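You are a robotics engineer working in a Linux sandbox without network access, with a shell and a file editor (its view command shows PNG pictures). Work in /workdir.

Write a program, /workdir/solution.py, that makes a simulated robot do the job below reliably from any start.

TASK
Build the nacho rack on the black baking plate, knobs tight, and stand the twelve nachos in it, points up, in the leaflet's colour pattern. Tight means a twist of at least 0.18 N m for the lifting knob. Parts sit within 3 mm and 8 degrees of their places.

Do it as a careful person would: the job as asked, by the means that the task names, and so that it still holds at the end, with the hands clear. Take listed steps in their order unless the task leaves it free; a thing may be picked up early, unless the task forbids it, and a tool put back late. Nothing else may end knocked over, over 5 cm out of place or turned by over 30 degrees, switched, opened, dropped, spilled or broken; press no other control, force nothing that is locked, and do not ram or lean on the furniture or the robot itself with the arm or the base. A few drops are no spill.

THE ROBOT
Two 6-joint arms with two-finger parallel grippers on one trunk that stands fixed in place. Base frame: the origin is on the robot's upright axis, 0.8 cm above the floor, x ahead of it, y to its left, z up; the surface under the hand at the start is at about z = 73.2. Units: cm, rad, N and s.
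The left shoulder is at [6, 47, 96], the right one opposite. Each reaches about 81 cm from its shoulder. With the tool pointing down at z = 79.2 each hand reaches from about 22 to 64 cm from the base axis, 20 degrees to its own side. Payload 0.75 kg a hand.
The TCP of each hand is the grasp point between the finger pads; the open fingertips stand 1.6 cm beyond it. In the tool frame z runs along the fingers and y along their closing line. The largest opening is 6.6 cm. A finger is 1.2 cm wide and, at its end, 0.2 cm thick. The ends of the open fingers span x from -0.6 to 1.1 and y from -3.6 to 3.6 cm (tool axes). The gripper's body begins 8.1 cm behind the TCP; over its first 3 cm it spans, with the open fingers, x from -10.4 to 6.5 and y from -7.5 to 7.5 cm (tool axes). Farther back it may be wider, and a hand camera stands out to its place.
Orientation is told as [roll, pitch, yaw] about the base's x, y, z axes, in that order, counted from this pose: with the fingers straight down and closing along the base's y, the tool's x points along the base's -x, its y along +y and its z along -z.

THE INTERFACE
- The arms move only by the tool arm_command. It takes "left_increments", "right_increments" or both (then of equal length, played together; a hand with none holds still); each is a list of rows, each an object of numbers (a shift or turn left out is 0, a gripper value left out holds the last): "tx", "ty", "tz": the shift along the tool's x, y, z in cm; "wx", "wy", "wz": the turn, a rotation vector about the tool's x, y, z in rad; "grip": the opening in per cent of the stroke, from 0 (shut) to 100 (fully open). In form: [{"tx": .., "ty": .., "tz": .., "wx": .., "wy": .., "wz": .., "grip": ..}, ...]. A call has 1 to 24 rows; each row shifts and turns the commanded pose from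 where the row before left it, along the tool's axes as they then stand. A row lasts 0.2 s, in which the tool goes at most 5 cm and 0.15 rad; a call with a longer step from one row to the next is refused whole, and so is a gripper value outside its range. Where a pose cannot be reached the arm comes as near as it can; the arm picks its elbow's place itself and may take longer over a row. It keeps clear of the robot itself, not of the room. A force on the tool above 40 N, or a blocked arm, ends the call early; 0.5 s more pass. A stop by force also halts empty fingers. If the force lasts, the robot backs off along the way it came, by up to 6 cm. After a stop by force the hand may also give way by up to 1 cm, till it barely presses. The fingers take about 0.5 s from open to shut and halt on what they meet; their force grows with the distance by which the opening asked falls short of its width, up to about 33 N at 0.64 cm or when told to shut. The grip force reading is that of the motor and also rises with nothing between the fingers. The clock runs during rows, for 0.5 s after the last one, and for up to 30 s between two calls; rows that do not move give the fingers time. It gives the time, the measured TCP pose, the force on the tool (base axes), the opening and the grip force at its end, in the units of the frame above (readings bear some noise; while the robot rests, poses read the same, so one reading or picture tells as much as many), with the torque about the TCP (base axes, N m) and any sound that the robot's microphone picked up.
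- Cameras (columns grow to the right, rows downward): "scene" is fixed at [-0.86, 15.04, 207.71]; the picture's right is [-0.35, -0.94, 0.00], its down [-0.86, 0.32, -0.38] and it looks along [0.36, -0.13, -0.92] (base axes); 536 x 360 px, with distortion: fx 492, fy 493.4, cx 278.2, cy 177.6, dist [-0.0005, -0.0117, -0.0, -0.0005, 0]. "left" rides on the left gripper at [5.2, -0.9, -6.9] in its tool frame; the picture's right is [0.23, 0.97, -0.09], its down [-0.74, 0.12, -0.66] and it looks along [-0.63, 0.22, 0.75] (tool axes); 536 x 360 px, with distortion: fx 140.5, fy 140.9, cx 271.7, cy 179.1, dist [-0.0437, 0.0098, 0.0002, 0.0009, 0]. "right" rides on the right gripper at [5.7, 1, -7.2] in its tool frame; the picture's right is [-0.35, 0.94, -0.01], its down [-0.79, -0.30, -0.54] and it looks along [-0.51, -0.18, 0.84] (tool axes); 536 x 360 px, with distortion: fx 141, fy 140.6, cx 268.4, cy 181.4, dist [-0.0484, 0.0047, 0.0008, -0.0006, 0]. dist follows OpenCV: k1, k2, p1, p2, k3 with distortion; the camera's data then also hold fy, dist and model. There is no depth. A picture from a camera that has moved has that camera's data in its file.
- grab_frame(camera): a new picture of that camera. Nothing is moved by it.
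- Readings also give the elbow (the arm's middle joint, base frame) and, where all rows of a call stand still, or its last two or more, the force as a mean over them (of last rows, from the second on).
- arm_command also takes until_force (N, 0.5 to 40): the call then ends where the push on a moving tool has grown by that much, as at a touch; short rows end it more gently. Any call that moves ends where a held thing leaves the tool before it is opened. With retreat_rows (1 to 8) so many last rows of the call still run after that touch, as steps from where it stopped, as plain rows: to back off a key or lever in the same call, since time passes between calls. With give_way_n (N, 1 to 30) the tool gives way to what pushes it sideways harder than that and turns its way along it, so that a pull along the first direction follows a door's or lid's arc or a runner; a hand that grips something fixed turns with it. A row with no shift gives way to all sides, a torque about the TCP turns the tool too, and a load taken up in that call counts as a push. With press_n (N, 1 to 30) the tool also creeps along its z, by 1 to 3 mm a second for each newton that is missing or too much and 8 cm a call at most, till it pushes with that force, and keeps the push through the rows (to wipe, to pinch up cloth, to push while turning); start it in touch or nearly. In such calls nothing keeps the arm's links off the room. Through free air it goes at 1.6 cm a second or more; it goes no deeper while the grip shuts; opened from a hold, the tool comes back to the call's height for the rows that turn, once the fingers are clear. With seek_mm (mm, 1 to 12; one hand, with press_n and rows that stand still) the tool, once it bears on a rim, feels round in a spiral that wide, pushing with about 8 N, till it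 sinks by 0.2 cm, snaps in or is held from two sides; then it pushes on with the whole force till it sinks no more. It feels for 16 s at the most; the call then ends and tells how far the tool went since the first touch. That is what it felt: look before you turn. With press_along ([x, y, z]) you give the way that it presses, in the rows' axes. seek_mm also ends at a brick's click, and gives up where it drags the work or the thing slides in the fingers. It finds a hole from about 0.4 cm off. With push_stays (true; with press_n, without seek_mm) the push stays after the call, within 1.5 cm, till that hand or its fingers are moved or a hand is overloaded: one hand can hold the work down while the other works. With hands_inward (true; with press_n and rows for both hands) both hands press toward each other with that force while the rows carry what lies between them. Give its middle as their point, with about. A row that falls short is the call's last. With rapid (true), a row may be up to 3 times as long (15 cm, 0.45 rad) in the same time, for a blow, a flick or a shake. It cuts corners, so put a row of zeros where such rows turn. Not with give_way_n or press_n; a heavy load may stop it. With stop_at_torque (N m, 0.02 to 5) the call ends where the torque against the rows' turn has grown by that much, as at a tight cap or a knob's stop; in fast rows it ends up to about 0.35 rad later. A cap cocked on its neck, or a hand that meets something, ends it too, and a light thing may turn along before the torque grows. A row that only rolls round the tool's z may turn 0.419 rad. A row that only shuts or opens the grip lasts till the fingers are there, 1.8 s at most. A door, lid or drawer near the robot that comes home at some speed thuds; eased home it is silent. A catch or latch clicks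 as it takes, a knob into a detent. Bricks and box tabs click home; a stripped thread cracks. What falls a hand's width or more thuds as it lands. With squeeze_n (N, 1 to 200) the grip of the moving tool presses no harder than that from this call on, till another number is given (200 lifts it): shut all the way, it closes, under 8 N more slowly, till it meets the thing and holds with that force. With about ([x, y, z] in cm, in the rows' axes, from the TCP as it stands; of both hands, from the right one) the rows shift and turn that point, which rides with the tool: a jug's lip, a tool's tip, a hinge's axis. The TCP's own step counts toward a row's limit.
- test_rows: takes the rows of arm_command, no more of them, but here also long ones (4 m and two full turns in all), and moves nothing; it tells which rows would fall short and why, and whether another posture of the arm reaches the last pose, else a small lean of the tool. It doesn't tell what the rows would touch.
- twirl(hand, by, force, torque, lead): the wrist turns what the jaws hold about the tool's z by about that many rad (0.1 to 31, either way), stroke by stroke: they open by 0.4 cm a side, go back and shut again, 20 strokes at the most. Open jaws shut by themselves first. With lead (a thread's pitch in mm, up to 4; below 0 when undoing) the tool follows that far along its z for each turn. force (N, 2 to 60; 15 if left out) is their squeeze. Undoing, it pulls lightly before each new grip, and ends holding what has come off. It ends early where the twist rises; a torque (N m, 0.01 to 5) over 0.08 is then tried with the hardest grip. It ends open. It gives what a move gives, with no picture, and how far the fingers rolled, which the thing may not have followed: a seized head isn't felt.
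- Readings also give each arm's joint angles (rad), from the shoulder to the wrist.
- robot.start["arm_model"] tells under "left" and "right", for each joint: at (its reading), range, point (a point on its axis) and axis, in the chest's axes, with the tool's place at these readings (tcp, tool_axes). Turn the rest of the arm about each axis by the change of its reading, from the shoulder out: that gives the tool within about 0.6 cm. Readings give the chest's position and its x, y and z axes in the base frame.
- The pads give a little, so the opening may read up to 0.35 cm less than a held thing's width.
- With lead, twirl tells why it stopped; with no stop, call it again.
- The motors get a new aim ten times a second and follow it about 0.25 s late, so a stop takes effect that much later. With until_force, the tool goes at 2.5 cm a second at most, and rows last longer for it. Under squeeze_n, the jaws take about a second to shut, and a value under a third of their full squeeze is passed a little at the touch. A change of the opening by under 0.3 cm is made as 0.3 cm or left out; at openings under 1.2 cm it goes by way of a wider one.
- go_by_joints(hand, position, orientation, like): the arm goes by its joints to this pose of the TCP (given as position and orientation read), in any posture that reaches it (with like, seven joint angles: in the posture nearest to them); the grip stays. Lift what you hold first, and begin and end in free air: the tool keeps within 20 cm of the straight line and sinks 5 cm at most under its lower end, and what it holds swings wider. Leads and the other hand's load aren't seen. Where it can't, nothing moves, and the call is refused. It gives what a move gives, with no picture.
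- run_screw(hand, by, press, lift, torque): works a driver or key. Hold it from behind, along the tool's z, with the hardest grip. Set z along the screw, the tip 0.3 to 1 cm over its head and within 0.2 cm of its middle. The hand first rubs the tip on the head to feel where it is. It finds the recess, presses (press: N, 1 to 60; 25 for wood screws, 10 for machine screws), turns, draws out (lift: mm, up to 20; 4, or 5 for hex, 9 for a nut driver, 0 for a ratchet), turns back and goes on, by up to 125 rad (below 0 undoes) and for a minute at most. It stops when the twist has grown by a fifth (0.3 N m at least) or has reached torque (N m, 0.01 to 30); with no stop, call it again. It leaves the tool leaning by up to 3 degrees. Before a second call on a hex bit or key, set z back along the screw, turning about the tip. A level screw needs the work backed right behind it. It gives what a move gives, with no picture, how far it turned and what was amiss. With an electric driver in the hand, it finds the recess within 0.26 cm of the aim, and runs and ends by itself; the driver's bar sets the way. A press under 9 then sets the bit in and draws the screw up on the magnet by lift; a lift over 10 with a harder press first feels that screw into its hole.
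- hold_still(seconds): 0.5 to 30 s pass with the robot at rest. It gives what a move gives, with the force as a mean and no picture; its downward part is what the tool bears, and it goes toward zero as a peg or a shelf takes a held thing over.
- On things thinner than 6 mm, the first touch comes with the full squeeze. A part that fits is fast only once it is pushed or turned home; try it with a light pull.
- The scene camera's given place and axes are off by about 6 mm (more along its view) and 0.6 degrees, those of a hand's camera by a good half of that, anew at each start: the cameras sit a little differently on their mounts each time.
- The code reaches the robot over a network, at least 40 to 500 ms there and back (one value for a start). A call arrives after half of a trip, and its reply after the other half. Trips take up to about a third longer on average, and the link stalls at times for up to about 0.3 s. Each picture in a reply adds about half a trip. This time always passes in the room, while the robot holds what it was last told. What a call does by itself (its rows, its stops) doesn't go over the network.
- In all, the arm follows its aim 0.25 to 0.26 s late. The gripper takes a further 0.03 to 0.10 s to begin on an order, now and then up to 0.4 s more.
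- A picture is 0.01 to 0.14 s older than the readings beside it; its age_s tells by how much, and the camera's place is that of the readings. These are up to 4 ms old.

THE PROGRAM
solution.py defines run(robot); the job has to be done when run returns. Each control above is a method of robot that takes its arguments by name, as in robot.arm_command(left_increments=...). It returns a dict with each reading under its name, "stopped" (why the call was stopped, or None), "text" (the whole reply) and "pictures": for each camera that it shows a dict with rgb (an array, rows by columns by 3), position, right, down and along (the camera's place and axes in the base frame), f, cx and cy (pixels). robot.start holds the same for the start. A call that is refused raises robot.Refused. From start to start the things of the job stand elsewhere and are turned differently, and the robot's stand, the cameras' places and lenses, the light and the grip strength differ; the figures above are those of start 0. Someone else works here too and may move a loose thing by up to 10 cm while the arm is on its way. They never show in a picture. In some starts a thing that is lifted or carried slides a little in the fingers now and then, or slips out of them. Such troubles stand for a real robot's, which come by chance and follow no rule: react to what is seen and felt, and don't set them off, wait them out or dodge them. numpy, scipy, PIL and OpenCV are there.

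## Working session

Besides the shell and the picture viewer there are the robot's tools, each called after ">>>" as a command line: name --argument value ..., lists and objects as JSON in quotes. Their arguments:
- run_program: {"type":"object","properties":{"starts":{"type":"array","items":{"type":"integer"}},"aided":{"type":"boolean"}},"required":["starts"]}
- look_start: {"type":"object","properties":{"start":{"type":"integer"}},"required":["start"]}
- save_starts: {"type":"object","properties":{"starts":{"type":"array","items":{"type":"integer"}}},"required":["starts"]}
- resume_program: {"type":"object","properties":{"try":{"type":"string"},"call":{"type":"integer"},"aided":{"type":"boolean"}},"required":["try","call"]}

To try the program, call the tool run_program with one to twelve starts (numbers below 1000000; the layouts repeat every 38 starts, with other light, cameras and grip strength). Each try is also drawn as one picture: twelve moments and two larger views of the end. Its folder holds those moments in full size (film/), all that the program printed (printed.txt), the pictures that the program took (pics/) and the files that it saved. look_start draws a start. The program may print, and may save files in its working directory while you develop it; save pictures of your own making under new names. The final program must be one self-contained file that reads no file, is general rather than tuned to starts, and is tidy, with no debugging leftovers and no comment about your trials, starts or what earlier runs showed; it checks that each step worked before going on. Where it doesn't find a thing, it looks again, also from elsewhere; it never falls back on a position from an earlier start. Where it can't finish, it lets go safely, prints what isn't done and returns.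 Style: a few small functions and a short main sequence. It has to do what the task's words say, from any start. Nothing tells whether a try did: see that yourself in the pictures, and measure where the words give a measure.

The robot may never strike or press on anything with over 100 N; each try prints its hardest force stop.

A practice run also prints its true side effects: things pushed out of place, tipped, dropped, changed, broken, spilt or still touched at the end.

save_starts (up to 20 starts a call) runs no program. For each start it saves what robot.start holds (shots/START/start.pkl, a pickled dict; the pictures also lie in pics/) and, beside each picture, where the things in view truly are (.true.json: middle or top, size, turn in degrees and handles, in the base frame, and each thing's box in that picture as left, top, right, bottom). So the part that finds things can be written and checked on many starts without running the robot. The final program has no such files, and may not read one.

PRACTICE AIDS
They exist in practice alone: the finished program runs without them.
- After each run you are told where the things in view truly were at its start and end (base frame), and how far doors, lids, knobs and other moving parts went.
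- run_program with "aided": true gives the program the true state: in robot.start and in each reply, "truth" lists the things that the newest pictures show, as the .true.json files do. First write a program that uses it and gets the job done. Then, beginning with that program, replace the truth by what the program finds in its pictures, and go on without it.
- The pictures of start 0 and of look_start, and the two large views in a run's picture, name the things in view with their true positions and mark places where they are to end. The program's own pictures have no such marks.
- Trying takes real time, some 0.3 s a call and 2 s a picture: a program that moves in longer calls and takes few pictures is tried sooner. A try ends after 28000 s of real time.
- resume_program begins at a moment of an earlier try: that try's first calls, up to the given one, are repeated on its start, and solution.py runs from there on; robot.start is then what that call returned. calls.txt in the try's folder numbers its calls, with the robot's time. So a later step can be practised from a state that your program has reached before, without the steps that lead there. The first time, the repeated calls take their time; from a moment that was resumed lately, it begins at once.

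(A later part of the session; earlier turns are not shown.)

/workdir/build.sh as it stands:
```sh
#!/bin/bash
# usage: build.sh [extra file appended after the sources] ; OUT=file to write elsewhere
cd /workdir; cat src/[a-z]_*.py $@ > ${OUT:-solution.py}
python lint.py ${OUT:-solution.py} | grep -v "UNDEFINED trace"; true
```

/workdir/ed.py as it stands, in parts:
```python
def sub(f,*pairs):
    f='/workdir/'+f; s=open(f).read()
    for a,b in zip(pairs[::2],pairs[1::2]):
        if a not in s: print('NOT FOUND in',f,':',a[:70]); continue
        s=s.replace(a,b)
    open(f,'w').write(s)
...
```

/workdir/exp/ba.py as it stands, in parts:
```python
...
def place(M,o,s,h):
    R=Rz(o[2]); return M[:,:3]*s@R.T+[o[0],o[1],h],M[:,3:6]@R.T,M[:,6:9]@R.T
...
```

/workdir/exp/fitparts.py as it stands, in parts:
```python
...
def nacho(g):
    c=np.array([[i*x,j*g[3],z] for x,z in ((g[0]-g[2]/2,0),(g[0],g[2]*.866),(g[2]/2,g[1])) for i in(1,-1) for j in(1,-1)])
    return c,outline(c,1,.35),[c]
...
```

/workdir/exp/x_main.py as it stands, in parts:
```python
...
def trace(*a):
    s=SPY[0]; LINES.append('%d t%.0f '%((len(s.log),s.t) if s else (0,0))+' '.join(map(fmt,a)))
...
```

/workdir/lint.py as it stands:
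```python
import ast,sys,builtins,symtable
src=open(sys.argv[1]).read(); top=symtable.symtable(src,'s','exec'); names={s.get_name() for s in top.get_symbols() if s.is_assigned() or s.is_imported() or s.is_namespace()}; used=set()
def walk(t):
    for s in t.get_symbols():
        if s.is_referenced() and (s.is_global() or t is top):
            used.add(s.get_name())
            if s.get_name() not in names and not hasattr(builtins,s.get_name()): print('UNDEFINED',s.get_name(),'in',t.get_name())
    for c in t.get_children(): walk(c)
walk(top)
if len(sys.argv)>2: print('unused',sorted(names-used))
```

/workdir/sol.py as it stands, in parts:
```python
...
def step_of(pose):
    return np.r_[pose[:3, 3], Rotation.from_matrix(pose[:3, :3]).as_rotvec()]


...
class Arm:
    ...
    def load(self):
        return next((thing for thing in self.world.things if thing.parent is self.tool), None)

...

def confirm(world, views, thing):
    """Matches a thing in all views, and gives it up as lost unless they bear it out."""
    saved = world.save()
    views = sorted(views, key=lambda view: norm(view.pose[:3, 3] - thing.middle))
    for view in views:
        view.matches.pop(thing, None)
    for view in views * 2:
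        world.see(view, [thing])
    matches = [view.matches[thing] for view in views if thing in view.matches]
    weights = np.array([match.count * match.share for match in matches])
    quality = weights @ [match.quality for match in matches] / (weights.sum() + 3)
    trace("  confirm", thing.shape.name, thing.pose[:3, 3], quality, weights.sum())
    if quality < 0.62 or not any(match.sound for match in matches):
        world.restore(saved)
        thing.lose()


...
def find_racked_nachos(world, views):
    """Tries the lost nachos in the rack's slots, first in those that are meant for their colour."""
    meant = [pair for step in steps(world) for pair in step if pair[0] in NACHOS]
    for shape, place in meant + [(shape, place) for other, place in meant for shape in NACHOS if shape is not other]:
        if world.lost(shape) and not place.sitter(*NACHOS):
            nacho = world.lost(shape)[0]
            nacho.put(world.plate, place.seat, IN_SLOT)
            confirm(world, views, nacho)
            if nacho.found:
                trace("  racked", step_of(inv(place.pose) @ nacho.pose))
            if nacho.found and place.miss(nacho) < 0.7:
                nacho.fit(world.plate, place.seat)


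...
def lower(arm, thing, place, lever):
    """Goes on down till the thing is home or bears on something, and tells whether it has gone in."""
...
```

```bash
cd /workdir && cp -r src src_ctx4 && python - <<'E'
from ed import *
sub('src/g_find.py','def confirm(world, views, thing):','def confirm(world, views, thing, enough=0.62):','if quality < 0.62 or','if quality < enough or')
sub('src/h_survey.py','''            confirm(world, views, nacho)
            if nacho.found:
                trace("  racked", step_of(inv(place.pose) @ nacho.pose))
''','''            confirm(world, views, nacho, 0.4)
            trace("  racked", nacho.found and step_of(inv(place.pose) @ nacho.pose))
''')
E
OUT=sol.py ./build.sh; cat exp/replay.py; (time python exp/dry.py 0 1 2 4 10 14 17) 2>&1 | tail -20
```

```text
import sys,time; sys.path[:0]=['/workdir','/workdir/exp']
import sol as S, pickle, numpy as np, cv2, glob
from ov import draw,drawm
from mont import mont
from tr import truth
np.set_printoptions(precision=2,suppress=True,linewidth=200)
SH={'baking plate':S.PLATE,'slotted rail':S.RAIL,'clamp bar':S.BAR,'beetroot nacho':S.NACHOS[0],'spinach nacho':S.NACHOS[1],'corn nacho':S.NACHOS[2]}
def tpose(t): return S.shift(*t['centre'][:2],t['foot_top_z'][0])@S.turn(z=(t['yaw']+90*(t['name']=='clamp bar'))*S.DEG)
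class R0:
    def __init__(s,st): s.start=st
S.trace=lambda *a:None
def show(*a): print(*[('%.2f'%x if isinstance(x,float) else x) for x in a])
def views(path,W=None,lo=0,n=16):
    from rp import dec
    D=pickle.load(open(path,'rb'))
    if 'pics' in D:
        k=int(path.split('start')[1].split('/')[0]); n=99
        D=dict(start=pickle.load(open(f'/workdir/shots/{k}/start.pkl','rb')),log=[e for p in D['pics'] if p['cam']!='scene' for e in [('a',{},p['st']),('grab_frame',dict(camera=p['cam']),dict(pictures={p['cam']:p['pic']}))]])
    W=W or S.World(R0(D['start'])); V=[]
    for name,kw,rep in D['log'][lo:D.get('n')]:
        if name=='grab_frame':
            if list(rep['pictures'].values())[0]['rgb'].ndim<3: rep=dec(rep)
            arm=W.arms[kw['camera']=='right']; V.append(S.View(arm,rep['pictures'][arm.name]))
            if len(V)>=n: break
        elif 'left_position' in rep:
            for a in W.arms: a.read(rep)
    return W,V
def errs(W,n):
    TT=[t for t in truth(n%38) if t['name'] in SH]
    P=np.array([tpose(t)[:3,3] for t in TT]); Q=np.array([min((x.pose[:3,3] for x in W.all(SH[t['name']])),key=lambda q:np.linalg.norm(q-p),default=np.zeros(3)) for t,p in zip(TT,P)])
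    d=Q-P; r=P-P.mean(0); t=np.c_[-r[:,1],r[:,0],0*r[:,0]]; m=np.median(d,0); a=(t*(d-m)).sum()/(t*t).sum()
    return np.r_[m,a/S.DEG],np.linalg.norm(d-m-a*t,axis=1)
def topview(W,f=2,title=''):
    im=np.dstack([W.surface*60,(W.hills==0)*W.surface*90+W.surface*60,W.surface*60]).astype(np.uint8); im=cv2.resize(im,None,fx=f,fy=f,interpolation=0)
    col={'plate':(30,30,30),'board':(60,140,200),'rail':(255,255,255),'bar':(200,200,255),'knob':(0,60,255),'red nacho':(0,0,160),'green nacho':(0,255,0),'yellow nacho':(0,255,255),'leaflet':(255,120,0)}
    for name,c in col.items():
      for x in W.nodes:
        if x.shape and x.found and x.shape.name==name:
            p=(S.apply(x.pose,x.shape.corners*x.size)[:,:2]-S.CELLS[0,0,:2])/S.CELL*f; h=cv2.convexHull(np.int32(p[:,::-1]))
            cv2.polylines(im,[h],True,c,1) if name=='leaflet' else cv2.fillConvexPoly(im,h,c)
    im=np.ascontiguousarray(im[::-1,::-1]); cv2.putText(im,title,(3,16),0,.6,(0,255,255),2); return im
if __name__=='__main__':
    ims=[]
    if len(sys.argv)==2: S.trace=show
    for a in sys.argv[1:]:
        n=int(a.split('start')[1].strip('/')); t0=time.time(); W,V=views(a+'/log.pkl',n=int(__import__('os').environ.get('N',16))); S.find_all(W,V); g,e=errs(W,n)
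        print(n,'%.0fs'%(time.time()-t0),[len(W.all(s)) for s in S.COLOURS],g,'max %.2f'%e.max(),'loose',[round(np.degrees(np.arccos(x.pose[2,2]))) for x in W.all(*S.NACHOS) if x.parent is W.table],flush=True)
        cv2.imwrite(f'/tmp/top{n%38:02}.png',topview(W,1,str(n%38)))
        pickle.dump(dict(scale=W.scale,table=W.table.pose[2,3],hills=W.hills,surface=W.surface,things=[(x.shape.name,x.pose,x.parent.shape.name if x.parent.shape else None) for x in W.things]),open(f'/workdir/lay/{n%38}.pkl','wb'))
0 9s 22 raR0>t PLATE(-8,-2,0) raR0 raR0 raL10 raL40 baL0 baR0 knL0 knR0 gR20 yR10 rL20 gR0 yL0 rR10 rR10 gL0 yL20 yL0 gR10 rL10
1 11s 26 raR0>t raL0>t raR0>t PLATE(-14,2,0) raL0 raR0 raL0 raR20 baR0 baL0 knL0 knR0 BOARD(-4,0,0) rL0 gL10 yR10 yL0 gR0 rL10 rL0 yR0 gR20 gR0 rL10 yR20 BOARD(4,0,0)
2 10s 27 raR0>t raL20>t raL0>t raL0>t PLATE(-15,2,0) raR0 raL0 raL0 raL20 baR0 baL20 knR0 knL0 BOARD(-9,2,-0) yR0 rL10 gR20 gR0 yL0 rR10 yR0 gL0 rR10 yL0 gL0 rL10 BOARD(9,-2,-0)
4 11s 27 raR0>t raL0>t raL0>t raL0>t PLATE(-20,-2,-0) raL0 raL0 raR0 raL10 baR0 baL0 knR0 knL0 BOARD(-8,-4,0) rL0 yR0 gR10 rR0 yL0 gR20 gL0 yR0 rL10 gL0 yR10 rL20 BOARD(8,4,0)
10 10s 26 raR0>t raR0>t raL0>t PLATE(-12,-2,0) raR0 raL0 raR0 raL28/19>t raL10 baR0 baL0 knL0 knR0 rR30 BOARD(-2,0,-0) gL10 yL30 gR0 yL0 rR10 gL0 rR10 yL10 yL0 gR10 rR20
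14 9s 25 raL10>t raL0>t PLATE(-10,2,15) raR0 raL0 raL10 raL20 baL0 baR0 knL0 knR0 gL30 BOARD(-3,2,-0) yR10 rL20 gR0 yL0 rR10 gL0 rR10 yL20 rR0 gR0 yL0 BOARD(3,-2,-0)
17 13s 26 baL10>t PLATE(-4,10,15) raR0 raR0 raR0/19>t raR0 raR0/19>t raL0 baL0 baR-10 knL0 knR0 rR-20 BOARD(-6,6,-0) yR0 gR10 gR0 yL0 rL10 yR0 gL0 rL0 gL0 yR10 rL10 BOARD(6,-6,-0)

real	1m13.714s
user	1m10.949s
sys	0m0.112s
```

```bash
cd /workdir && (time python exp/dry.py 21 22 25 27 29 32 35) 2>&1 | tail -20
```

```text
21 9s 6 raR0 raL0/-10>t raL0 raR0/19>t raR0 TROUBLE no rail can be brought to its place
22 11s 25 knL0>t raR0>t PLATE(-14,-6,15) raR0 raR0 raL0 raL20 baL0 baR0 knR0 knL0 yR10 BOARD(-4,2,0) rL10 gR20 yL0 rR20 gL30 yR0 gL0 rR10 gL0 yR20 rL10 BOARD(4,-2,0)
25 4s 11 raL0>t raR0>t PLATE(-8,0,0) raR0 raR0 raR10 raL20 baR0 baL0 knR0 TROUBLE no knob can be brought to its place
27 10s 12 raR0>t raL0>t PLATE(-6,0,0) raL0 raR0 raL0 raR0/-10>t raR0 baR0 baL30 knL0 TROUBLE no knob can be brought to its place
29 3s 10 raL0>t PLATE(-15,-2,-0) raR0 raL0 raL0 raL10 baR0 baL0 knR0 TROUBLE no knob can be brought to its place
32 12s 23 PLATE(-6,2,30) raR0 raL10 raR0/19>t raR0 raR20/-10>t raR10 baL0 baR-20 knL0 knR0 gR0 yR0 rR20 rR0 yL10 gL40 gL0 rR0 yL30 yL0 rR0 gL10
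35 10s 27 raR0>t raL20>t raL0>t raL0>t PLATE(-18,-6,0) raL0 raL0 raR0 raL10 baL0 baR20 knL0 knR0 BOARD(-9,-4,0) rL0 yR10 gL10 yL0 rR10 gL20 gL0 yR0 rR0 gL0 yR0 rR-10 BOARD(9,4,0)

real	1m0.719s
user	0m58.747s
sys	0m0.115s
```

```bash
cd /workdir && ./build.sh exp/x_main.py && df -h . | tail -1
```

```text
/dev/vda        252G  2.3G   79G   3% /
```

>>> run_program --starts '[0,2,3,5,6,8,10,14]' --aided true

```text
start 0: the program ran to its end; ended at 2658 s after 1637 calls; force stops 0; side effects: nr chip9 is still touched; picture: runs/019_start0/film.png
truly, at the start (base frame, cm): baking plate middle [51.2, 2.1, 75.2], turned -100.0 degrees; slotted rail middle [34.1, 12.5, 74.0], turned -96.0 degrees; slotted rail middle [31.7, -15.1, 74.0], turned -92.0 degrees; slotted rail middle [64.8, 18.0, 74.0], turned -84.0 degrees; slotted rail middle [38.0, -7.4, 74.0], turned -105.0 degrees; clamp bar middle [44.4, 38.2, 73.6], turned -114.0 degrees; clamp bar middle [32.5, -35.2, 73.6], turned -2.0 degrees; spinach nacho middle [50.4, 28.8, 75.7], turned 74.0 degrees; spinach nacho middle [49.2, -24.4, 75.3], turned 41.0 degrees; spinach nacho middle [56.3, -31.3, 75.7], turned 50.0 degrees; spinach nacho middle [57.8, -23.8, 75.7], turned 50.0 degrees; beetroot nacho middle [53.5, -29.0, 75.7], turned 50.0 degrees; beetroot nacho middle [60.6, -26.2, 75.7], turned -130.0 degrees; beetroot nacho middle [53.9, 27.8, 75.7], turned 75.0 degrees; beetroot nacho middle [48.5, 22.4, 75.7], turned 74.0 degrees; corn nacho middle [55.7, 20.3, 75.7], turned -106.0 degrees
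truly, at the end (base frame, cm): baking plate middle [41.0, 0.0, 75.2], turned -108.0 degrees; slotted rail middle [42.6, -0.6, 74.6], turned -108.0 degrees; slotted rail middle [39.3, 0.6, 74.6], turned -108.0 degrees; slotted rail middle [45.9, -1.6, 74.6], turned -108.0 degrees; slotted rail middle [35.9, 1.7, 74.6], turned -108.0 degrees; clamp bar middle [43.9, 8.8, 75.7], turned -108.0 degrees; clamp bar middle [38.1, -8.7, 75.7], turned -108.0 degrees; spinach nacho middle [41.1, 5.8, 76.5], turned 72.0 degrees; spinach nacho middle [46.0, -1.5, 76.5], turned 72.0 degrees; spinach nacho middle [33.9, -36.5, 94.3], turned 59.0 degrees; spinach nacho middle [41.0, -5.7, 76.5], turned 72.0 degrees; beetroot nacho middle [39.3, 0.5, 76.5], turned 72.0 degrees; beetroot nacho middle [42.7, -0.6, 76.5], turned -108.0 degrees; beetroot nacho middle [34.3, -3.5, 76.5], turned 72.0 degrees; beetroot nacho middle [47.8, 3.8, 76.5], turned -108.0 degrees; corn nacho middle [37.6, -4.7, 76.5], turned -108.0 degrees
Trouble: the green nacho does not go into its place
Trouble: the green nacho does not go into its place
Trouble: the green nacho does not go into its place
Trouble: the green nacho does not go into its place
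Trouble: the green nacho does not go into its place
Not done: a green nacho is not in its place; a green nacho is not in its place
calls 1637 t 2658 cpu 137

start 2: the program ran to its end; ended at 1297 s after 1037 calls; force stops 0; side effects: none; picture: runs/019_start2/film.png
truly, at the start (base frame, cm): baking plate middle [55.7, -1.5, 76.1], turned -103.0 degrees; slotted rail middle [39.0, 15.9, 74.6], turned -104.0 degrees; slotted rail middle [34.0, -12.0, 74.6], turned -99.0 degrees; slotted rail middle [44.5, 17.3, 74.6], turned -98.0 degrees; slotted rail middle [38.5, -14.3, 74.6], turned -101.0 degrees; clamp bar middle [70.1, 32.6, 74.2], turned 94.0 degrees; clamp bar middle [44.9, -38.9, 74.2], turned 96.0 degrees; spinach nacho middle [48.8, -26.7, 76.7], turned -105.0 degrees; spinach nacho middle [68.0, 22.8, 76.7], turned -104.0 degrees; spinach nacho middle [58.9, -21.3, 76.7], turned -105.0 degrees; spinach nacho middle [57.8, 17.3, 76.7], turned 76.0 degrees; beetroot nacho middle [50.7, -19.2, 76.7], turned 75.0 degrees; beetroot nacho middle [66.1, 15.3, 76.7], turned 76.0 degrees; beetroot nacho middle [63.8, 23.8, 76.7], turned 77.0 degrees; beetroot nacho middle [54.8, -20.3, 76.7], turned 76.0 degrees; corn nacho middle [59.7, 24.8, 76.7], turned -103.0 degrees
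truly, at the end (base frame, cm): baking plate middle [42.1, 2.3, 76.1], turned -105.0 degrees; slotted rail middle [40.1, 2.8, 75.4], turned -105.0 degrees; slotted rail middle [48.0, 0.8, 75.4], turned -105.0 degrees; slotted rail middle [44.0, 1.8, 75.4], turned -105.0 degrees; slotted rail middle [36.2, 3.8, 75.4], turned -105.0 degrees; clamp bar middle [44.8, 12.4, 76.6], turned 75.0 degrees; clamp bar middle [39.3, -7.8, 76.6], turned 75.0 degrees; spinach nacho middle [42.5, -4.3, 77.5], turned -105.0 degrees; spinach nacho middle [36.2, 3.9, 77.5], turned -105.0 degrees; spinach nacho middle [47.9, 0.7, 77.5], turned -105.0 degrees; spinach nacho middle [41.8, 9.1, 77.5], turned 75.0 degrees; beetroot nacho middle [44.0, 1.7, 77.5], turned 75.0 degrees; beetroot nacho middle [34.5, -2.2, 77.5], turned 75.0 degrees; beetroot nacho middle [49.6, 6.9, 77.5], turned 75.0 degrees; beetroot nacho middle [40.2, 3.0, 77.5], turned 75.0 degrees; corn nacho middle [37.8, 9.9, 77.5], turned -105.0 degrees
Trouble: the red nacho is not in the left hand
Trouble: the board is not where it was
The rack is built and loaded.
calls 1037 t 1296 cpu 57

start 3: the program ran to its end; ended at 1307 s after 900 calls; force stops 0; side effects: none; picture: runs/019_start3/film.png
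truly, at the start (base frame, cm): baking plate middle [49.1, 1.7, 75.8], turned -81.0 degrees; slotted rail middle [29.1, 16.5, 74.4], turned -76.0 degrees; slotted rail middle [30.1, -16.0, 74.4], turned -98.0 degrees; slotted rail middle [47.7, 45.6, 74.4], turned 173.0 degrees; slotted rail middle [37.0, -12.7, 74.4], turned -87.0 degrees; clamp bar middle [35.8, 24.4, 74.0], turned -27.0 degrees; clamp bar middle [50.3, -37.2, 74.0], turned 102.0 degrees; spinach nacho middle [56.6, -24.7, 76.4], turned -69.0 degrees; spinach nacho middle [52.7, -26.3, 76.4], turned 111.0 degrees; spinach nacho middle [48.8, -27.8, 76.4], turned -69.0 degrees; spinach nacho middle [53.8, -17.7, 76.4], turned 111.0 degrees; beetroot nacho middle [51.0, 33.9, 76.4], turned -91.0 degrees; beetroot nacho middle [55.2, 33.8, 76.4], turned 89.0 degrees; beetroot nacho middle [46.7, 26.4, 76.4], turned -90.0 degrees; beetroot nacho middle [50.9, 26.3, 76.4], turned -90.0 degrees; corn nacho middle [46.0, -20.8, 76.4], turned -68.0 degrees
truly, at the end (base frame, cm): baking plate middle [41.7, 0.3, 75.8], turned -82.0 degrees; slotted rail middle [39.6, 0.0, 75.1], turned -82.0 degrees; slotted rail middle [43.6, 0.6, 75.1], turned -82.0 degrees; slotted rail middle [35.8, -0.7, 75.1], turned 98.0 degrees; slotted rail middle [47.6, 1.1, 75.1], turned -82.0 degrees; clamp bar middle [40.2, 10.5, 76.4], turned 98.0 degrees; clamp bar middle [43.1, -10.1, 76.4], turned 98.0 degrees; spinach nacho middle [38.8, 6.1, 77.2], turned 98.0 degrees; spinach nacho middle [35.8, -0.6, 77.2], turned -82.0 degrees; spinach nacho middle [47.6, 1.1, 77.2], turned -83.0 degrees; spinach nacho middle [44.5, -5.4, 77.2], turned 98.0 degrees; beetroot nacho middle [36.8, -6.9, 77.2], turned -82.0 degrees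; beetroot nacho middle [39.7, -0.1, 77.2], turned 99.0 degrees; beetroot nacho middle [46.7, 7.1, 77.2], turned -81.0 degrees; beetroot nacho middle [43.7, 0.4, 77.2], turned -82.0 degrees; corn nacho middle [40.6, -6.1, 77.2], turned -82.0 degrees
Trouble: the red nacho is not in the left hand
The rack is built and loaded.
calls 900 t 1307 cpu 47

start 5: the program ran to its end; ended at 2069 s after 1386 calls; force stops 0; side effects: nr chip4 is still touched; picture: runs/019_start5/film.png
truly, at the start (base frame, cm): baking plate middle [46.9, 1.5, 76.3], turned 78.0 degrees; slotted rail middle [23.9, 11.3, 75.0], turned -101.0 degrees; slotted rail middle [21.9, -11.5, 75.0], turned -91.0 degrees; slotted rail middle [31.9, 6.0, 75.0], turned -83.0 degrees; slotted rail middle [27.1, -14.4, 75.0], turned -90.0 degrees; clamp bar middle [30.5, 25.5, 74.6], turned -3.0 degrees; clamp bar middle [25.1, -34.2, 74.6], turned 29.0 degrees; spinach nacho middle [42.8, -26.7, 76.8], turned 112.0 degrees; spinach nacho middle [36.9, -21.6, 76.8], turned -69.0 degrees; spinach nacho middle [42.6, 27.5, 76.3], turned -108.0 degrees; spinach nacho middle [43.7, 22.2, 76.8], turned 77.0 degrees; beetroot nacho middle [51.0, 20.5, 76.8], turned 77.0 degrees; beetroot nacho middle [48.9, 28.0, 76.8], turned -103.0 degrees; beetroot nacho middle [39.2, -28.0, 76.8], turned -70.0 degrees; beetroot nacho middle [52.6, 27.1, 76.8], turned 76.0 degrees; corn nacho middle [40.4, -20.3, 76.8], turned 110.0 degrees
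truly, at the end (base frame, cm): baking plate middle [35.0, 0.1, 76.3], turned 74.0 degrees; slotted rail middle [40.1, -1.5, 75.7], turned -106.0 degrees; slotted rail middle [33.3, 0.6, 75.7], turned -106.0 degrees; slotted rail middle [36.7, -0.3, 75.7], turned -106.0 degrees; slotted rail middle [29.9, 1.5, 75.7], turned -106.0 degrees; clamp bar middle [37.6, 9.0, 76.8], turned 74.0 degrees; clamp bar middle [32.5, -8.8, 76.8], turned -106.0 degrees; spinach nacho middle [42.8, -26.7, 76.8], turned 108.0 degrees; spinach nacho middle [34.3, -36.3, 95.3], turned -121.0 degrees; spinach nacho middle [40.2, -1.3, 77.6], turned -106.0 degrees; spinach nacho middle [44.2, 22.2, 76.8], turned 75.0 degrees; beetroot nacho middle [41.6, 4.0, 77.6], turned 74.0 degrees; beetroot nacho middle [36.8, -0.5, 77.6], turned -106.0 degrees; beetroot nacho middle [39.3, -27.8, 76.8], turned -72.0 degrees; beetroot nacho middle [53.0, 26.9, 76.8], turned 76.0 degrees; corn nacho middle [38.6, -6.6, 77.6], turned 75.0 degrees
Trouble: the yellow nacho is not in the right hand
Trouble: the green nacho does not go into its place
Trouble: the green nacho does not go into its place
Trouble: the green nacho does not go into its place
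Trouble: the green nacho does not go into its place
Trouble: the green nacho does not go into its place
Not done: a green nacho is not in its place; a green nacho is not in its place; a green nacho is not in its place; a red nacho is not in its place; a yellow nacho is not in its place; a yellow nacho is not in its place; a green nacho is not in its place; a red nacho is not in its place
calls 1386 t 2068 cpu 162

start 6: the program ran to its end; ended at 1143 s after 854 calls; force stops 0; side effects: none; picture: runs/019_start6/film.png
truly, at the start (base frame, cm): baking plate middle [48.4, 4.1, 76.0], turned -93.0 degrees; slotted rail middle [25.9, 17.1, 74.6], turned -87.0 degrees; slotted rail middle [29.0, -8.4, 74.6], turned -93.0 degrees; slotted rail middle [33.1, 18.4, 74.6], turned -97.0 degrees; slotted rail middle [35.7, -6.6, 74.6], turned -89.0 degrees; clamp bar middle [28.3, 38.0, 74.2], turned -70.0 degrees; clamp bar middle [32.5, -29.6, 74.2], turned -108.0 degrees; spinach nacho middle [56.7, -22.6, 76.5], turned -130.0 degrees; spinach nacho middle [49.2, -25.5, 76.5], turned 50.0 degrees; spinach nacho middle [46.6, 23.9, 76.5], turned 73.0 degrees; spinach nacho middle [42.9, 25.0, 76.5], turned 73.0 degrees; beetroot nacho middle [44.9, 31.7, 76.5], turned 72.0 degrees; beetroot nacho middle [52.3, -28.0, 76.5], turned 50.0 degrees; beetroot nacho middle [50.4, 22.8, 76.5], turned 74.0 degrees; beetroot nacho middle [53.7, -20.1, 76.5], turned 51.0 degrees; corn nacho middle [52.4, 29.5, 76.5], turned -106.0 degrees
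truly, at the end (base frame, cm): baking plate middle [42.4, 4.4, 76.0], turned -96.0 degrees; slotted rail middle [40.6, 4.6, 75.3], turned -96.0 degrees; slotted rail middle [48.0, 3.8, 75.3], turned -96.0 degrees; slotted rail middle [44.3, 4.2, 75.3], turned -96.0 degrees; slotted rail middle [36.9, 5.0, 75.3], turned -96.0 degrees; clamp bar middle [43.3, 14.1, 76.5], turned -96.0 degrees; clamp bar middle [41.5, -5.1, 76.5], turned -96.0 degrees; spinach nacho middle [43.7, -1.4, 77.3], turned -96.0 degrees; spinach nacho middle [37.0, 5.2, 77.3], turned 84.0 degrees; spinach nacho middle [47.9, 3.8, 77.3], turned 84.0 degrees; spinach nacho middle [41.2, 10.4, 77.3], turned 84.0 degrees; beetroot nacho middle [44.3, 4.2, 77.3], turned 84.0 degrees; beetroot nacho middle [36.4, -0.6, 77.3], turned 84.0 degrees; beetroot nacho middle [48.5, 9.6, 77.3], turned 84.0 degrees; beetroot nacho middle [40.6, 4.6, 77.3], turned 84.0 degrees; corn nacho middle [37.5, 10.8, 77.3], turned -96.0 degrees
The rack is built and loaded.
calls 854 t 1142 cpu 42

start 8: the program ran to its end; ended at 1748 s after 1163 calls; force stops 0; side effects: none; picture: runs/019_start8/film.png
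truly, at the start (base frame, cm): baking plate middle [49.7, 7.9, 76.0], turned -80.0 degrees; slotted rail middle [27.8, 16.5, 74.7], turned -81.0 degrees; slotted rail middle [33.0, -5.8, 74.7], turned -85.0 degrees; slotted rail middle [35.7, 19.3, 74.7], turned -88.0 degrees; slotted rail middle [41.8, -14.1, 74.7], turned -74.0 degrees; clamp bar middle [28.5, 44.7, 74.3], turned -148.0 degrees; clamp bar middle [71.6, -27.7, 74.3], turned 72.0 degrees; spinach nacho middle [60.8, -16.5, 76.6], turned 117.0 degrees; spinach nacho middle [48.4, 32.3, 76.6], turned 98.0 degrees; spinach nacho middle [45.4, 24.8, 76.6], turned -83.0 degrees; spinach nacho middle [53.2, 25.7, 76.6], turned 97.0 degrees; beetroot nacho middle [57.6, -10.1, 76.6], turned -63.0 degrees; beetroot nacho middle [57.3, -18.2, 76.6], turned 117.0 degrees; beetroot nacho middle [44.5, 31.8, 76.6], turned 97.0 degrees; beetroot nacho middle [54.1, -11.9, 76.6], turned -65.0 degrees; corn nacho middle [49.3, 25.3, 76.6], turned -83.0 degrees
truly, at the end (base frame, cm): baking plate middle [40.9, 2.5, 76.0], turned -80.0 degrees; slotted rail middle [39.1, 2.2, 75.4], turned -80.0 degrees; slotted rail middle [35.4, 1.5, 75.4], turned -80.0 degrees; slotted rail middle [42.7, 2.9, 75.4], turned -80.0 degrees; slotted rail middle [46.4, 3.4, 75.4], turned -80.0 degrees; clamp bar middle [39.2, 12.2, 76.6], turned -81.0 degrees; clamp bar middle [42.7, -7.0, 76.6], turned 100.0 degrees; spinach nacho middle [43.7, -2.8, 77.4], turned 100.0 degrees; spinach nacho middle [35.4, 1.7, 77.4], turned 100.0 degrees; spinach nacho middle [46.4, 3.3, 77.4], turned -80.0 degrees; spinach nacho middle [38.0, 8.1, 77.4], turned 100.0 degrees; beetroot nacho middle [42.7, 2.8, 77.4], turned -80.0 degrees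; beetroot nacho middle [36.4, -4.4, 77.4], turned 100.0 degrees; beetroot nacho middle [45.5, 9.1, 77.4], turned 100.0 degrees; beetroot nacho middle [39.1, 2.2, 77.4], turned -81.0 degrees; corn nacho middle [41.7, 8.6, 77.4], turned -81.0 degrees
Trouble: the yellow nacho is not in the left hand
Trouble: no yellow nacho can be brought to its place
Trouble: no yellow nacho can be brought to its place
Trouble: no yellow nacho can be brought to its place
The rack is built and loaded.
calls 1163 t 1748 cpu 119

start 10: the program ran to its end; ended at 1483 s after 1173 calls; force stops 0; side effects: nr chip5 is still touched; picture: runs/019_start10/film.png
truly, at the start (base frame, cm): baking plate middle [52.4, 2.7, 76.7], turned -89.0 degrees; slotted rail middle [36.4, 12.9, 75.4], turned -86.0 degrees; slotted rail middle [36.3, -17.2, 75.4], turned -97.0 degrees; slotted rail middle [63.5, 1.9, 75.4], turned -89.0 degrees; slotted rail middle [42.7, -9.0, 75.4], turned -83.0 degrees; clamp bar middle [41.5, 33.8, 75.0], turned 76.0 degrees; clamp bar middle [40.8, -33.4, 75.0], turned -78.0 degrees; spinach nacho middle [60.3, 26.0, 77.2], turned 94.0 degrees; spinach nacho middle [56.6, 25.7, 77.2], turned 94.0 degrees; spinach nacho middle [59.1, -26.6, 77.2], turned -105.0 degrees; spinach nacho middle [62.6, -27.6, 77.2], turned -105.0 degrees; beetroot nacho middle [53.2, -25.4, 76.7], turned -114.0 degrees; beetroot nacho middle [64.5, -21.2, 77.2], turned -105.0 degrees; beetroot nacho middle [57.4, -19.1, 77.2], turned -105.0 degrees; beetroot nacho middle [61.0, -20.2, 77.2], turned 73.0 degrees; corn nacho middle [56.1, 32.4, 77.2], turned -87.0 degrees
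truly, at the end (base frame, cm): baking plate middle [38.3, 0.7, 76.7], turned -106.0 degrees; slotted rail middle [36.6, 1.3, 76.1], turned -106.0 degrees; slotted rail middle [33.3, 2.2, 76.1], turned -106.0 degrees; slotted rail middle [43.4, -0.8, 76.1], turned -106.0 degrees; slotted rail middle [40.0, 0.1, 76.1], turned -106.0 degrees; clamp bar middle [40.9, 9.4, 77.2], turned 74.0 degrees; clamp bar middle [35.7, -8.1, 77.2], turned -106.0 degrees; spinach nacho middle [33.3, 2.3, 77.9], turned 74.0 degrees; spinach nacho middle [38.3, 6.5, 77.9], turned 74.0 degrees; spinach nacho middle [38.5, -5.0, 77.9], turned -106.0 degrees; spinach nacho middle [43.6, -1.0, 77.9], turned -106.0 degrees; beetroot nacho middle [44.8, 4.3, 77.9], turned -106.0 degrees; beetroot nacho middle [33.5, -36.4, 95.5], turned -120.0 degrees; beetroot nacho middle [39.8, 0.4, 77.9], turned -106.0 degrees; beetroot nacho middle [36.5, 1.2, 77.9], turned 74.0 degrees; corn nacho middle [34.7, 7.5, 77.9], turned -106.0 degrees
Trouble: the rail is not where it was
Trouble: the plate is not where it was
Trouble: no yellow nacho can be brought to its place
Trouble: no yellow nacho can be brought to its place
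Trouble: no yellow nacho can be brought to its place
Trouble: no yellow nacho can be brought to its place
Not done: a yellow nacho is not in its place; a red nacho is not in its place
calls 1173 t 1483 cpu 69

start 14: the program ran to its end; ended at 1125 s after 617 calls; force stops 0; side effects: none; picture: runs/019_start14/film.png
truly, at the start (base frame, cm): baking plate middle [53.8, -2.1, 76.2], turned -109.0 degrees; slotted rail middle [30.9, 12.5, 74.8], turned -101.0 degrees; slotted rail middle [38.5, -6.1, 74.8], turned -102.0 degrees; slotted rail middle [41.4, 24.3, 74.8], turned 75.0 degrees; slotted rail middle [28.2, -15.2, 74.8], turned -107.0 degrees; clamp bar middle [49.3, 32.4, 74.3], turned -7.0 degrees; clamp bar middle [60.0, -37.4, 74.3], turned 31.0 degrees; spinach nacho middle [59.0, 25.4, 76.8], turned -100.0 degrees; spinach nacho middle [51.2, -30.4, 76.8], turned -102.0 degrees; spinach nacho middle [47.0, -29.5, 76.8], turned 78.0 degrees; spinach nacho middle [50.7, 18.3, 76.3], turned 83.0 degrees; beetroot nacho middle [44.4, -21.0, 76.8], turned -102.0 degrees; beetroot nacho middle [61.9, 17.1, 76.8], turned 80.0 degrees; beetroot nacho middle [52.8, -22.8, 76.8], turned -102.0 degrees; beetroot nacho middle [48.6, -21.9, 76.8], turned 78.0 degrees; corn nacho middle [57.7, 17.8, 76.8], turned 80.0 degrees
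truly, at the end (base frame, cm): baking plate middle [38.4, 3.5, 76.2], turned -113.0 degrees; slotted rail middle [32.8, 5.8, 75.5], turned -113.0 degrees; slotted rail middle [26.3, -15.8, 75.3], turned -133.0 degrees; slotted rail middle [36.6, 4.3, 75.5], turned 67.0 degrees; slotted rail middle [19.4, -26.8, 74.8], turned -46.0 degrees; clamp bar middle [49.3, 32.4, 74.3], turned -7.0 degrees; clamp bar middle [60.0, -37.4, 74.3], turned 31.0 degrees; spinach nacho middle [59.0, 25.4, 76.8], turned -100.0 degrees; spinach nacho middle [51.3, -30.6, 76.8], turned -102.0 degrees; spinach nacho middle [47.1, -29.7, 76.8], turned 78.0 degrees; spinach nacho middle [50.7, 18.3, 76.3], turned 83.0 degrees; beetroot nacho middle [44.5, -21.3, 76.8], turned -102.0 degrees; beetroot nacho middle [61.9, 17.1, 76.8], turned 80.0 degrees; beetroot nacho middle [52.9, -23.1, 76.8], turned -102.0 degrees; beetroot nacho middle [48.7, -22.2, 76.8], turned 78.0 degrees; corn nacho middle [57.7, 17.8, 76.8], turned 80.0 degrees
Trouble: stopped in row 10 (right hand): the held thing left the tool; the commanded pose is now the measured one
Trouble: stopped in row 16 (left hand): the held thing left the tool; the commanded pose is now the measured one
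Trouble: stopped in row 9 (left hand): the held thing left the tool; the commanded pose is now the measured one
Trouble: stopped in row 17 (left hand): the held thing left the tool; the commanded pose is now the measured one
Trouble: no rail can be brought to its place
Trouble: no rail can be brought to its place
Not done: a rail is not in its place; a rail is not in its place; a bar is not in its place; a bar is not in its place; a knob is not in its place; a knob is not in its place; a red nacho is not in its place; a green nacho is not in its place; a yellow nacho is not in its place; a yellow nacho is not in its place; a red nacho is not in its place; a green nacho is not in its place; a green nacho is not in its place; a red nacho is not in its place; a yellow nacho is not in its place; a yellow nacho is not in its place; a green nacho is not in its place; a red nacho is not in its place
calls 617 t 1125 cpu 142
```

```bash
cd /workdir; ls runs/019_start0; du -sh runs/019_start0; grep -n "TROUBLE\|CARRY\|!!\|FOUND\|PLATE\|BOARD" runs/019_start14/trace.txt | cut -c1-220
```

```text
calls.txt
film
film.png
log.pkl
pics
printed.txt
solution.py
trace.txt
205M	runs/019_start0
25:40 t68 FOUND (1 2 4 2 1 4 4 4) 1.08
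50:66 t120 FOUND (1 2 4 2 2 4 4 4) 1.08
51:66 t120 PLATE [54.21 -2.18 73.80] [37.71 3.82 73.80] -109.29 75.82 0.03
52:66 t120 CARRY rail [28.54 -15.16 73.80] to [28.00 -24.00 73.80] right 0.51 [-0.00 0.00 2.03] [0.00 0.00 -1.00]
71:89 t155 CARRY rail [38.86 -6.06 73.81] to [44.00 -40.00 73.81] right 0.86 [-0.00 0.00 2.03] [0.00 0.00 -1.00]
83:103 t176 !! stopped in row 10 (right hand): the held thing left the tool; the commanded pose is now the measured one ()
84:103 t176 TROUBLE stopped in row 10 (right hand): the held thing left the tool; the commanded pose is now the measured one
118:143 t245 FOUND (1 2 3 2 2 4 4 4) 1.08
150:169 t296 FOUND (1 2 3 2 2 4 4 4) 1.08
151:169 t296 PLATE [54.18 -2.18 73.81] [37.68 3.82 73.81] -109.34 75.50 0.03
152:169 t296 CARRY rail [41.78 24.32 73.81] to [40.00 34.00 73.81] left 0.69 [0.00 -0.00 2.03] [-0.00 0.00 -1.00]
171:192 t336 CARRY rail [31.26 12.50 73.82] to [56.00 42.00 73.82] left 0.91 [0.00 -0.00 2.03] [-0.00 0.00 -1.00]
211:239 t401 !! stopped in row 16 (left hand): the held thing left the tool; the commanded pose is now the measured one ()
212:239 t401 TROUBLE stopped in row 16 (left hand): the held thing left the tool; the commanded pose is now the measured one
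250:281 t477 FOUND (1 2 3 2 2 4 4 4) 1.08
282:307 t531 FOUND (1 2 3 2 2 4 4 4) 1.08
283:307 t531 PLATE [46.94 -0.31 73.84] [37.94 3.69 73.84] -108.52 18.23 0.07
302:328 t573 !! stopped in row 9 (left hand): the held thing left the tool; the commanded pose is now the measured one ()
303:328 t573 TROUBLE stopped in row 9 (left hand): the held thing left the tool; the commanded pose is now the measured one
336:370 t650 FOUND (1 2 3 2 1 4 4 4) 1.08
372:396 t700 FOUND (1 2 3 2 2 4 4 4) 1.08
373:396 t700 PLATE [44.84 0.23 73.85] [37.34 4.23 73.85] -111.77 11.96 0.00
391:416 t747 !! stopped in row 17 (left hand): the held thing left the tool; the commanded pose is now the measured one ()
392:416 t747 TROUBLE stopped in row 17 (left hand): the held thing left the tool; the commanded pose is now the measured one
430:458 t823 FOUND (1 2 3 2 1 4 4 4) 1.08
469:484 t876 FOUND (1 2 2 2 2 4 4 4) 1.08
470:484 t876 PLATE [38.65 3.37 73.85] [38.65 3.37 73.85] -113.42 0.09 0.09
471:484 t876 CARRY rail [56.10 41.87 73.85] to [33.01 5.82 74.60] left 0.20 [0.00 -0.00 2.03] [-0.00 0.00 -1.00]
494:506 t926 !! stopped in row 3 (left hand): it sank and bears again, or is held from two sides; the commanded pose is now the measured one ()
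505:514 t934 CARRY rail [40.19 33.89 73.85] to [36.74 4.15 74.60] left 0.25 [0.00 -0.00 2.03] [-0.00 0.00 -1.00]
528:536 t972 !! stopped in row 3 (left hand): it sank and bears again, or is held from two sides; the commanded pose is now the measured one ()
538:543 t979 TROUBLE no rail can be brought to its place
575:583 t1049 FOUND (1 2 2 2 1 4 4 4) 1.08
611:609 t1101 FOUND (1 2 2 2 2 4 4 4) 1.08
612:609 t1101 PLATE [38.67 3.33 73.87] [38.67 3.33 73.87] -113.44 0.11 0.11
613:609 t1101 TROUBLE no rail can be brought to its place
```

View /workdir/runs/019_start6/film.png

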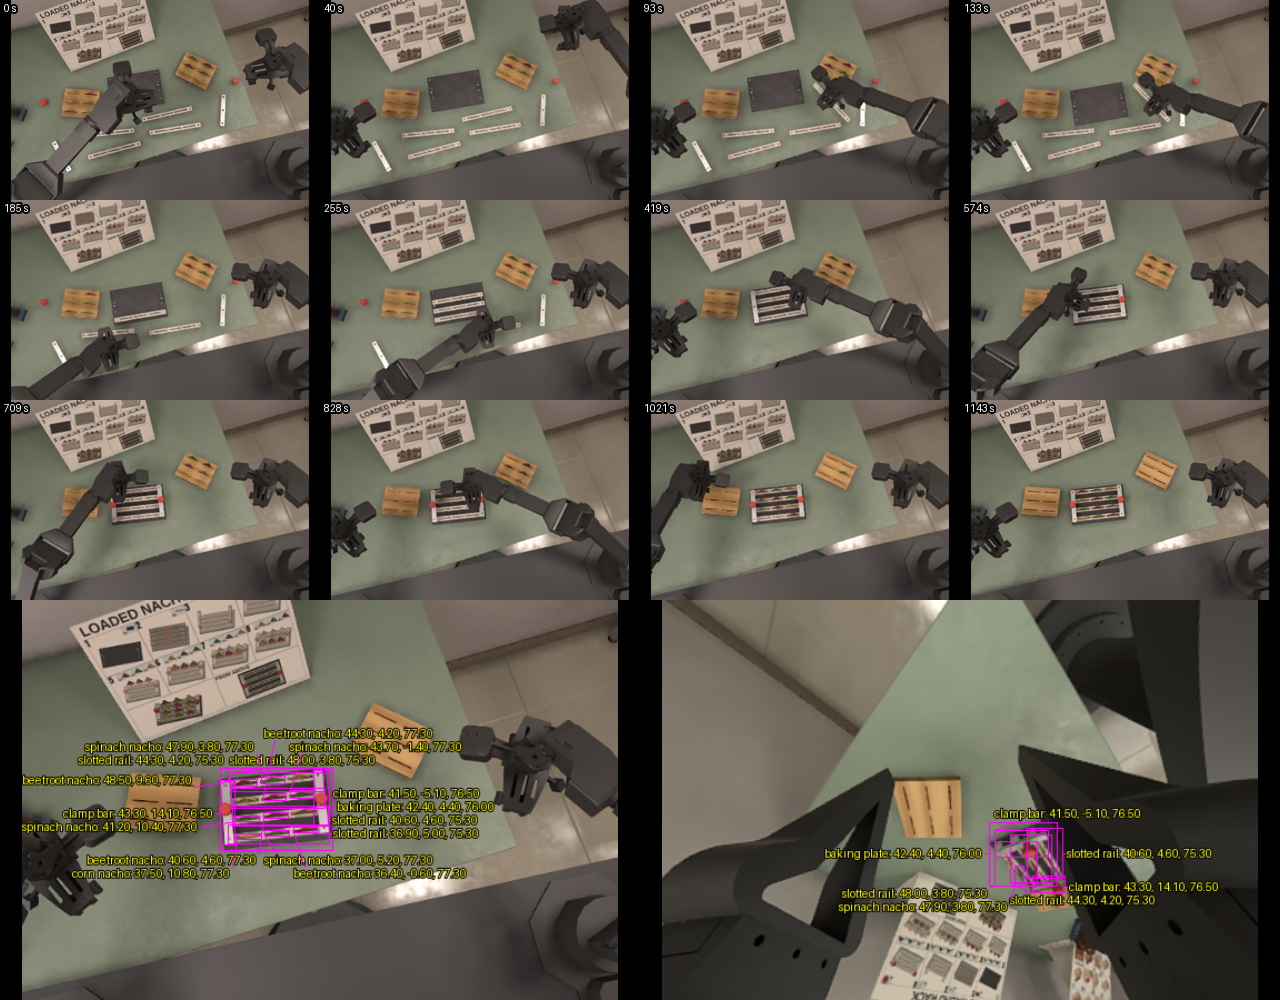

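```bash
cd /workdir && sed -n 71,86p runs/019_start14/trace.txt | cut -c1-200; sed -n 190,212p runs/019_start14/trace.txt | cut -c1-200; cat > exp/lg.py <<'E'
# lg.py RUN lo hi [names] : calls, with truth of things whose name contains one of names
import sys,pickle,numpy as np
np.set_printoptions(precision=2,suppress=True,linewidth=200)
D=pickle.load(open(f'/workdir/runs/{sys.argv[1]}/log.pkl','rb')); names=sys.argv[4:]; last={}
for i in range(int(sys.argv[2]),int(sys.argv[3])+1):
    n,kw,r=D['log'][i-1]; s='%d t%.0f %s '%(i,r.get('time_s',0),n[:4])
    for h in ('left','right'):
        if h+'_increments' in kw:
            rows=kw[h+'_increments']; s+='%s n%d %s pos%s f%s w%.2f g%.0f '%(h[0],len(rows),'grip%.0f'%rows[0]['grip'] if 'grip' in rows[0] else '',np.array(r[h+'_position']),np.array(r[h+'_ft_force']),r[h+'_width'],r[h+'_gripper_force'])
    s+=str({k:v for k,v in kw.items() if 'incr' not in k and k!='press_along'} or '')+' '+str(r.get('stopped') or '')[:60]+' '.join(l for l in r.get('text','').split('\n') if 'sound' in l.lower() or 'hear' in l.lower())
    print(s)
    for t in r.get('truth') or []:
        key=(t['name'],tuple(np.round(t['centre'],1)))
        if any(x in t['name'] for x in names) and key not in last: last[key]=1; print('      ',t['name'],t['centre'],t['yaw'],t['size'],t['foot_top_z'])
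E
python exp/lg.py 019_start14 98 108 rail
```

```text
89 t155 CARRY rail [38.86 -6.06 73.81] to [44.00 -40.00 73.81] right 0.86 [-0.00 0.00 2.03] [0.00 0.00 -1.00]
92 t161   see rail (118 0.81 1.00 1.82)
92 t161 close 3.40 0.24 [0.21 -0.12 0.00 -0.32 -0.80 -0.00] [-0.60 -1.70 1.40]
93 t163 close 1.38 0.22 [0.18 -0.12 0.00 -0.39 -0.90 0.17] [-1.40 -1.20 1.50]
95 t164   see rail (112 0.77 0.99 2.13)
95 t164 close 0.77 0.06 [-0.04 -0.04 -0.00 -0.23 -0.48 0.16] [-1.60 -2.50 1.60]
96 t165 close 0.54 0.17 [-0.17 -0.00 -0.00 -0.13 -0.18 0.07] [0.40 -2.00 1.40]
97 t166 close 0.32 0.10 [-0.09 0.03 -0.00 -0.13 -0.35 -0.04] [-0.40 -1.00 1.00]
98 t168 close 0.14 0.04 [-0.04 0.00 -0.00 -0.13 -0.35 -0.04] [0.30 0.60 1.70]
99 t169 close 0.13 0.03 [-0.03 0.01 -0.00 -0.13 -0.35 -0.04] [0.10 1.10 1.60]
100 t170 close 0.00 0.05 [0.05 -0.02 0.00 -0.13 -0.47 -0.04] [-0.50 0.40 2.30]
101 t171 grip 1.76
103 t176 !! stopped in row 10 (right hand): the held thing left the tool; the commanded pose is now the measured one ()
103 t176 TROUBLE stopped in row 10 (right hand): the held thing left the tool; the commanded pose is now the measured one
143 t245   confirm plate [54.21 -2.16 73.81] 0.92 620.17
143 t245   confirm board [48.13 -25.73 73.81] 0.95 316.33
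214 t365 lower -0.02 [0.06 0.10 -0.00 -0.82 0.09 -0.11] [-0.10 0.40 1.30]
218 t370   see rail (108 0.74 0.89 8.56)
218 t370 left 0.17 [-0.05 -0.08 0.00 0.00 0.00 0.46]
221 t375   see plate (23 0.18 0.78 2.03)
221 t375 close 3.66 0.22 [-0.04 0.21 0.00 0.52 -0.73 0.11] [-0.20 -0.70 2.20]
222 t377 close 1.38 0.24 [0.00 0.24 0.00 0.51 -0.88 0.13] [0.70 -1.10 2.00]
224 t378   see plate (14 0.11 0.93 2.38)
224 t378 close 0.80 0.14 [0.08 0.10 0.00 0.58 -0.48 -0.23] [0.10 -0.70 2.40]
225 t380 close 0.17 0.29 [0.15 0.25 0.01 0.97 -0.66 -0.20] [-4.30 4.30 0.90]
226 t381 close -0.06 0.13 [0.09 0.08 0.00 0.79 -0.48 -0.06] [-9.60 5.90 2.40]
229 t386   see plate (69 0.53 0.86 2.04)
229 t386 close 2.99 0.43 [-0.26 0.34 0.01 0.57 0.96 0.02] [-0.50 1.40 2.70]
230 t388 close 0.98 0.18 [-0.09 0.16 0.00 0.64 0.94 -0.06] [0.60 1.30 0.50]
232 t389   see plate (63 0.48 0.80 2.15)
232 t389 close 0.43 0.23 [-0.08 0.21 0.00 0.87 1.06 -0.05] [-7.50 -5.30 2.10]
233 t391 close 0.23 0.13 [-0.03 0.12 0.00 0.67 0.92 -0.11] [-5.50 -4.00 1.60]
234 t392 close 0.34 0.26 [0.25 -0.07 -0.00 0.21 0.25 -0.22] [-1.30 -0.40 2.00]
235 t393 close 0.30 0.25 [0.23 -0.09 -0.00 0.24 0.31 0.01] [1.70 1.00 1.80]
236 t394 close 0.12 0.04 [0.04 0.02 -0.00 0.49 0.69 -0.22] [-2.00 -2.10 2.20]
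237 t395 post 0.60
238 t397 post 0.60
239 t401 !! stopped in row 16 (left hand): the held thing left the tool; the commanded pose is now the measured one ()
239 t401 TROUBLE stopped in row 16 (left hand): the held thing left the tool; the commanded pose is now the measured one
98 t168 arm_ r n1  pos[38.55 -6.1  76.03] f[0.3 0.6 1.7] w3.28 g0  
       slotted rail [30.9, 12.5, 74.8] -101.0 [23.3, 1.9, 1.7] [73.9, 75.6]
       slotted rail [38.5, -6.1, 74.8] -102.0 [23.3, 1.9, 1.7] [73.9, 75.6]
       slotted rail [41.4, 24.3, 74.8] 75.0 [23.3, 1.9, 1.7] [73.9, 75.6]
       slotted rail [27.7, -24.0, 74.8] -90.0 [23.3, 1.9, 1.7] [73.9, 75.6]
99 t169 arm_ r n1  pos[38.55 -6.11 76.02] f[0.1 1.1 1.6] w3.28 g0  
100 t170 arm_ r n1  pos[38.51 -6.18 75.89] f[-0.5  0.4  2.3] w3.28 g0  
101 t171 arm_ r n1 grip0 pos[38.52 -6.19 75.85] f[0.6 0.5 2. ] w1.76 g33 {'squeeze_n': 200} 
       slotted rail [38.4, -6.1, 74.8] -103.0 [23.3, 1.9, 1.7] [73.9, 75.6]
102 t173 arm_ r n7  pos[38.43 -6.3  79.44] f[ 1.1  1.5 -4.4] w1.76 g33  
       slotted rail [38.4, -6.2, 78.4] -102.0 [23.3, 1.9, 1.7] [77.4, 79.4]
103 t176 arm_ r n19  pos[ 41.28 -24.76  83.64] f[-1.2 -1.1 -0.9] w0.00 g26  stopped in row 10 (right hand): the held thing left the tool
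       slotted rail [39.5, -17.8, 75.8] -150.0 [23.3, 1.9, 1.7] [73.9, 77.7]
104 t178 arm_ l n1 grip100 pos[34.05 36.38 95.85] f[-0.6  0.3  0.7] w6.60 g0  
105 t179 arm_ r n1 grip18 pos[ 41.28 -24.76  83.64] f[-1.6 -0.3 -0.1] w1.20 g0  
106 t182 arm_ r n9  pos[ 41.34 -24.77  89.95] f[ 0.4  0.7 -3.3] w1.20 g0  
107 t185 arm_ r n12  pos[ 33.75 -36.06  95.73] f[ 0.4 -0.2  1.4] w1.20 g0  
108 t186 arm_ l n1 grip100 pos[34.05 36.38 95.85] f[-1.1  0.   0.4] w6.60 g0  
```

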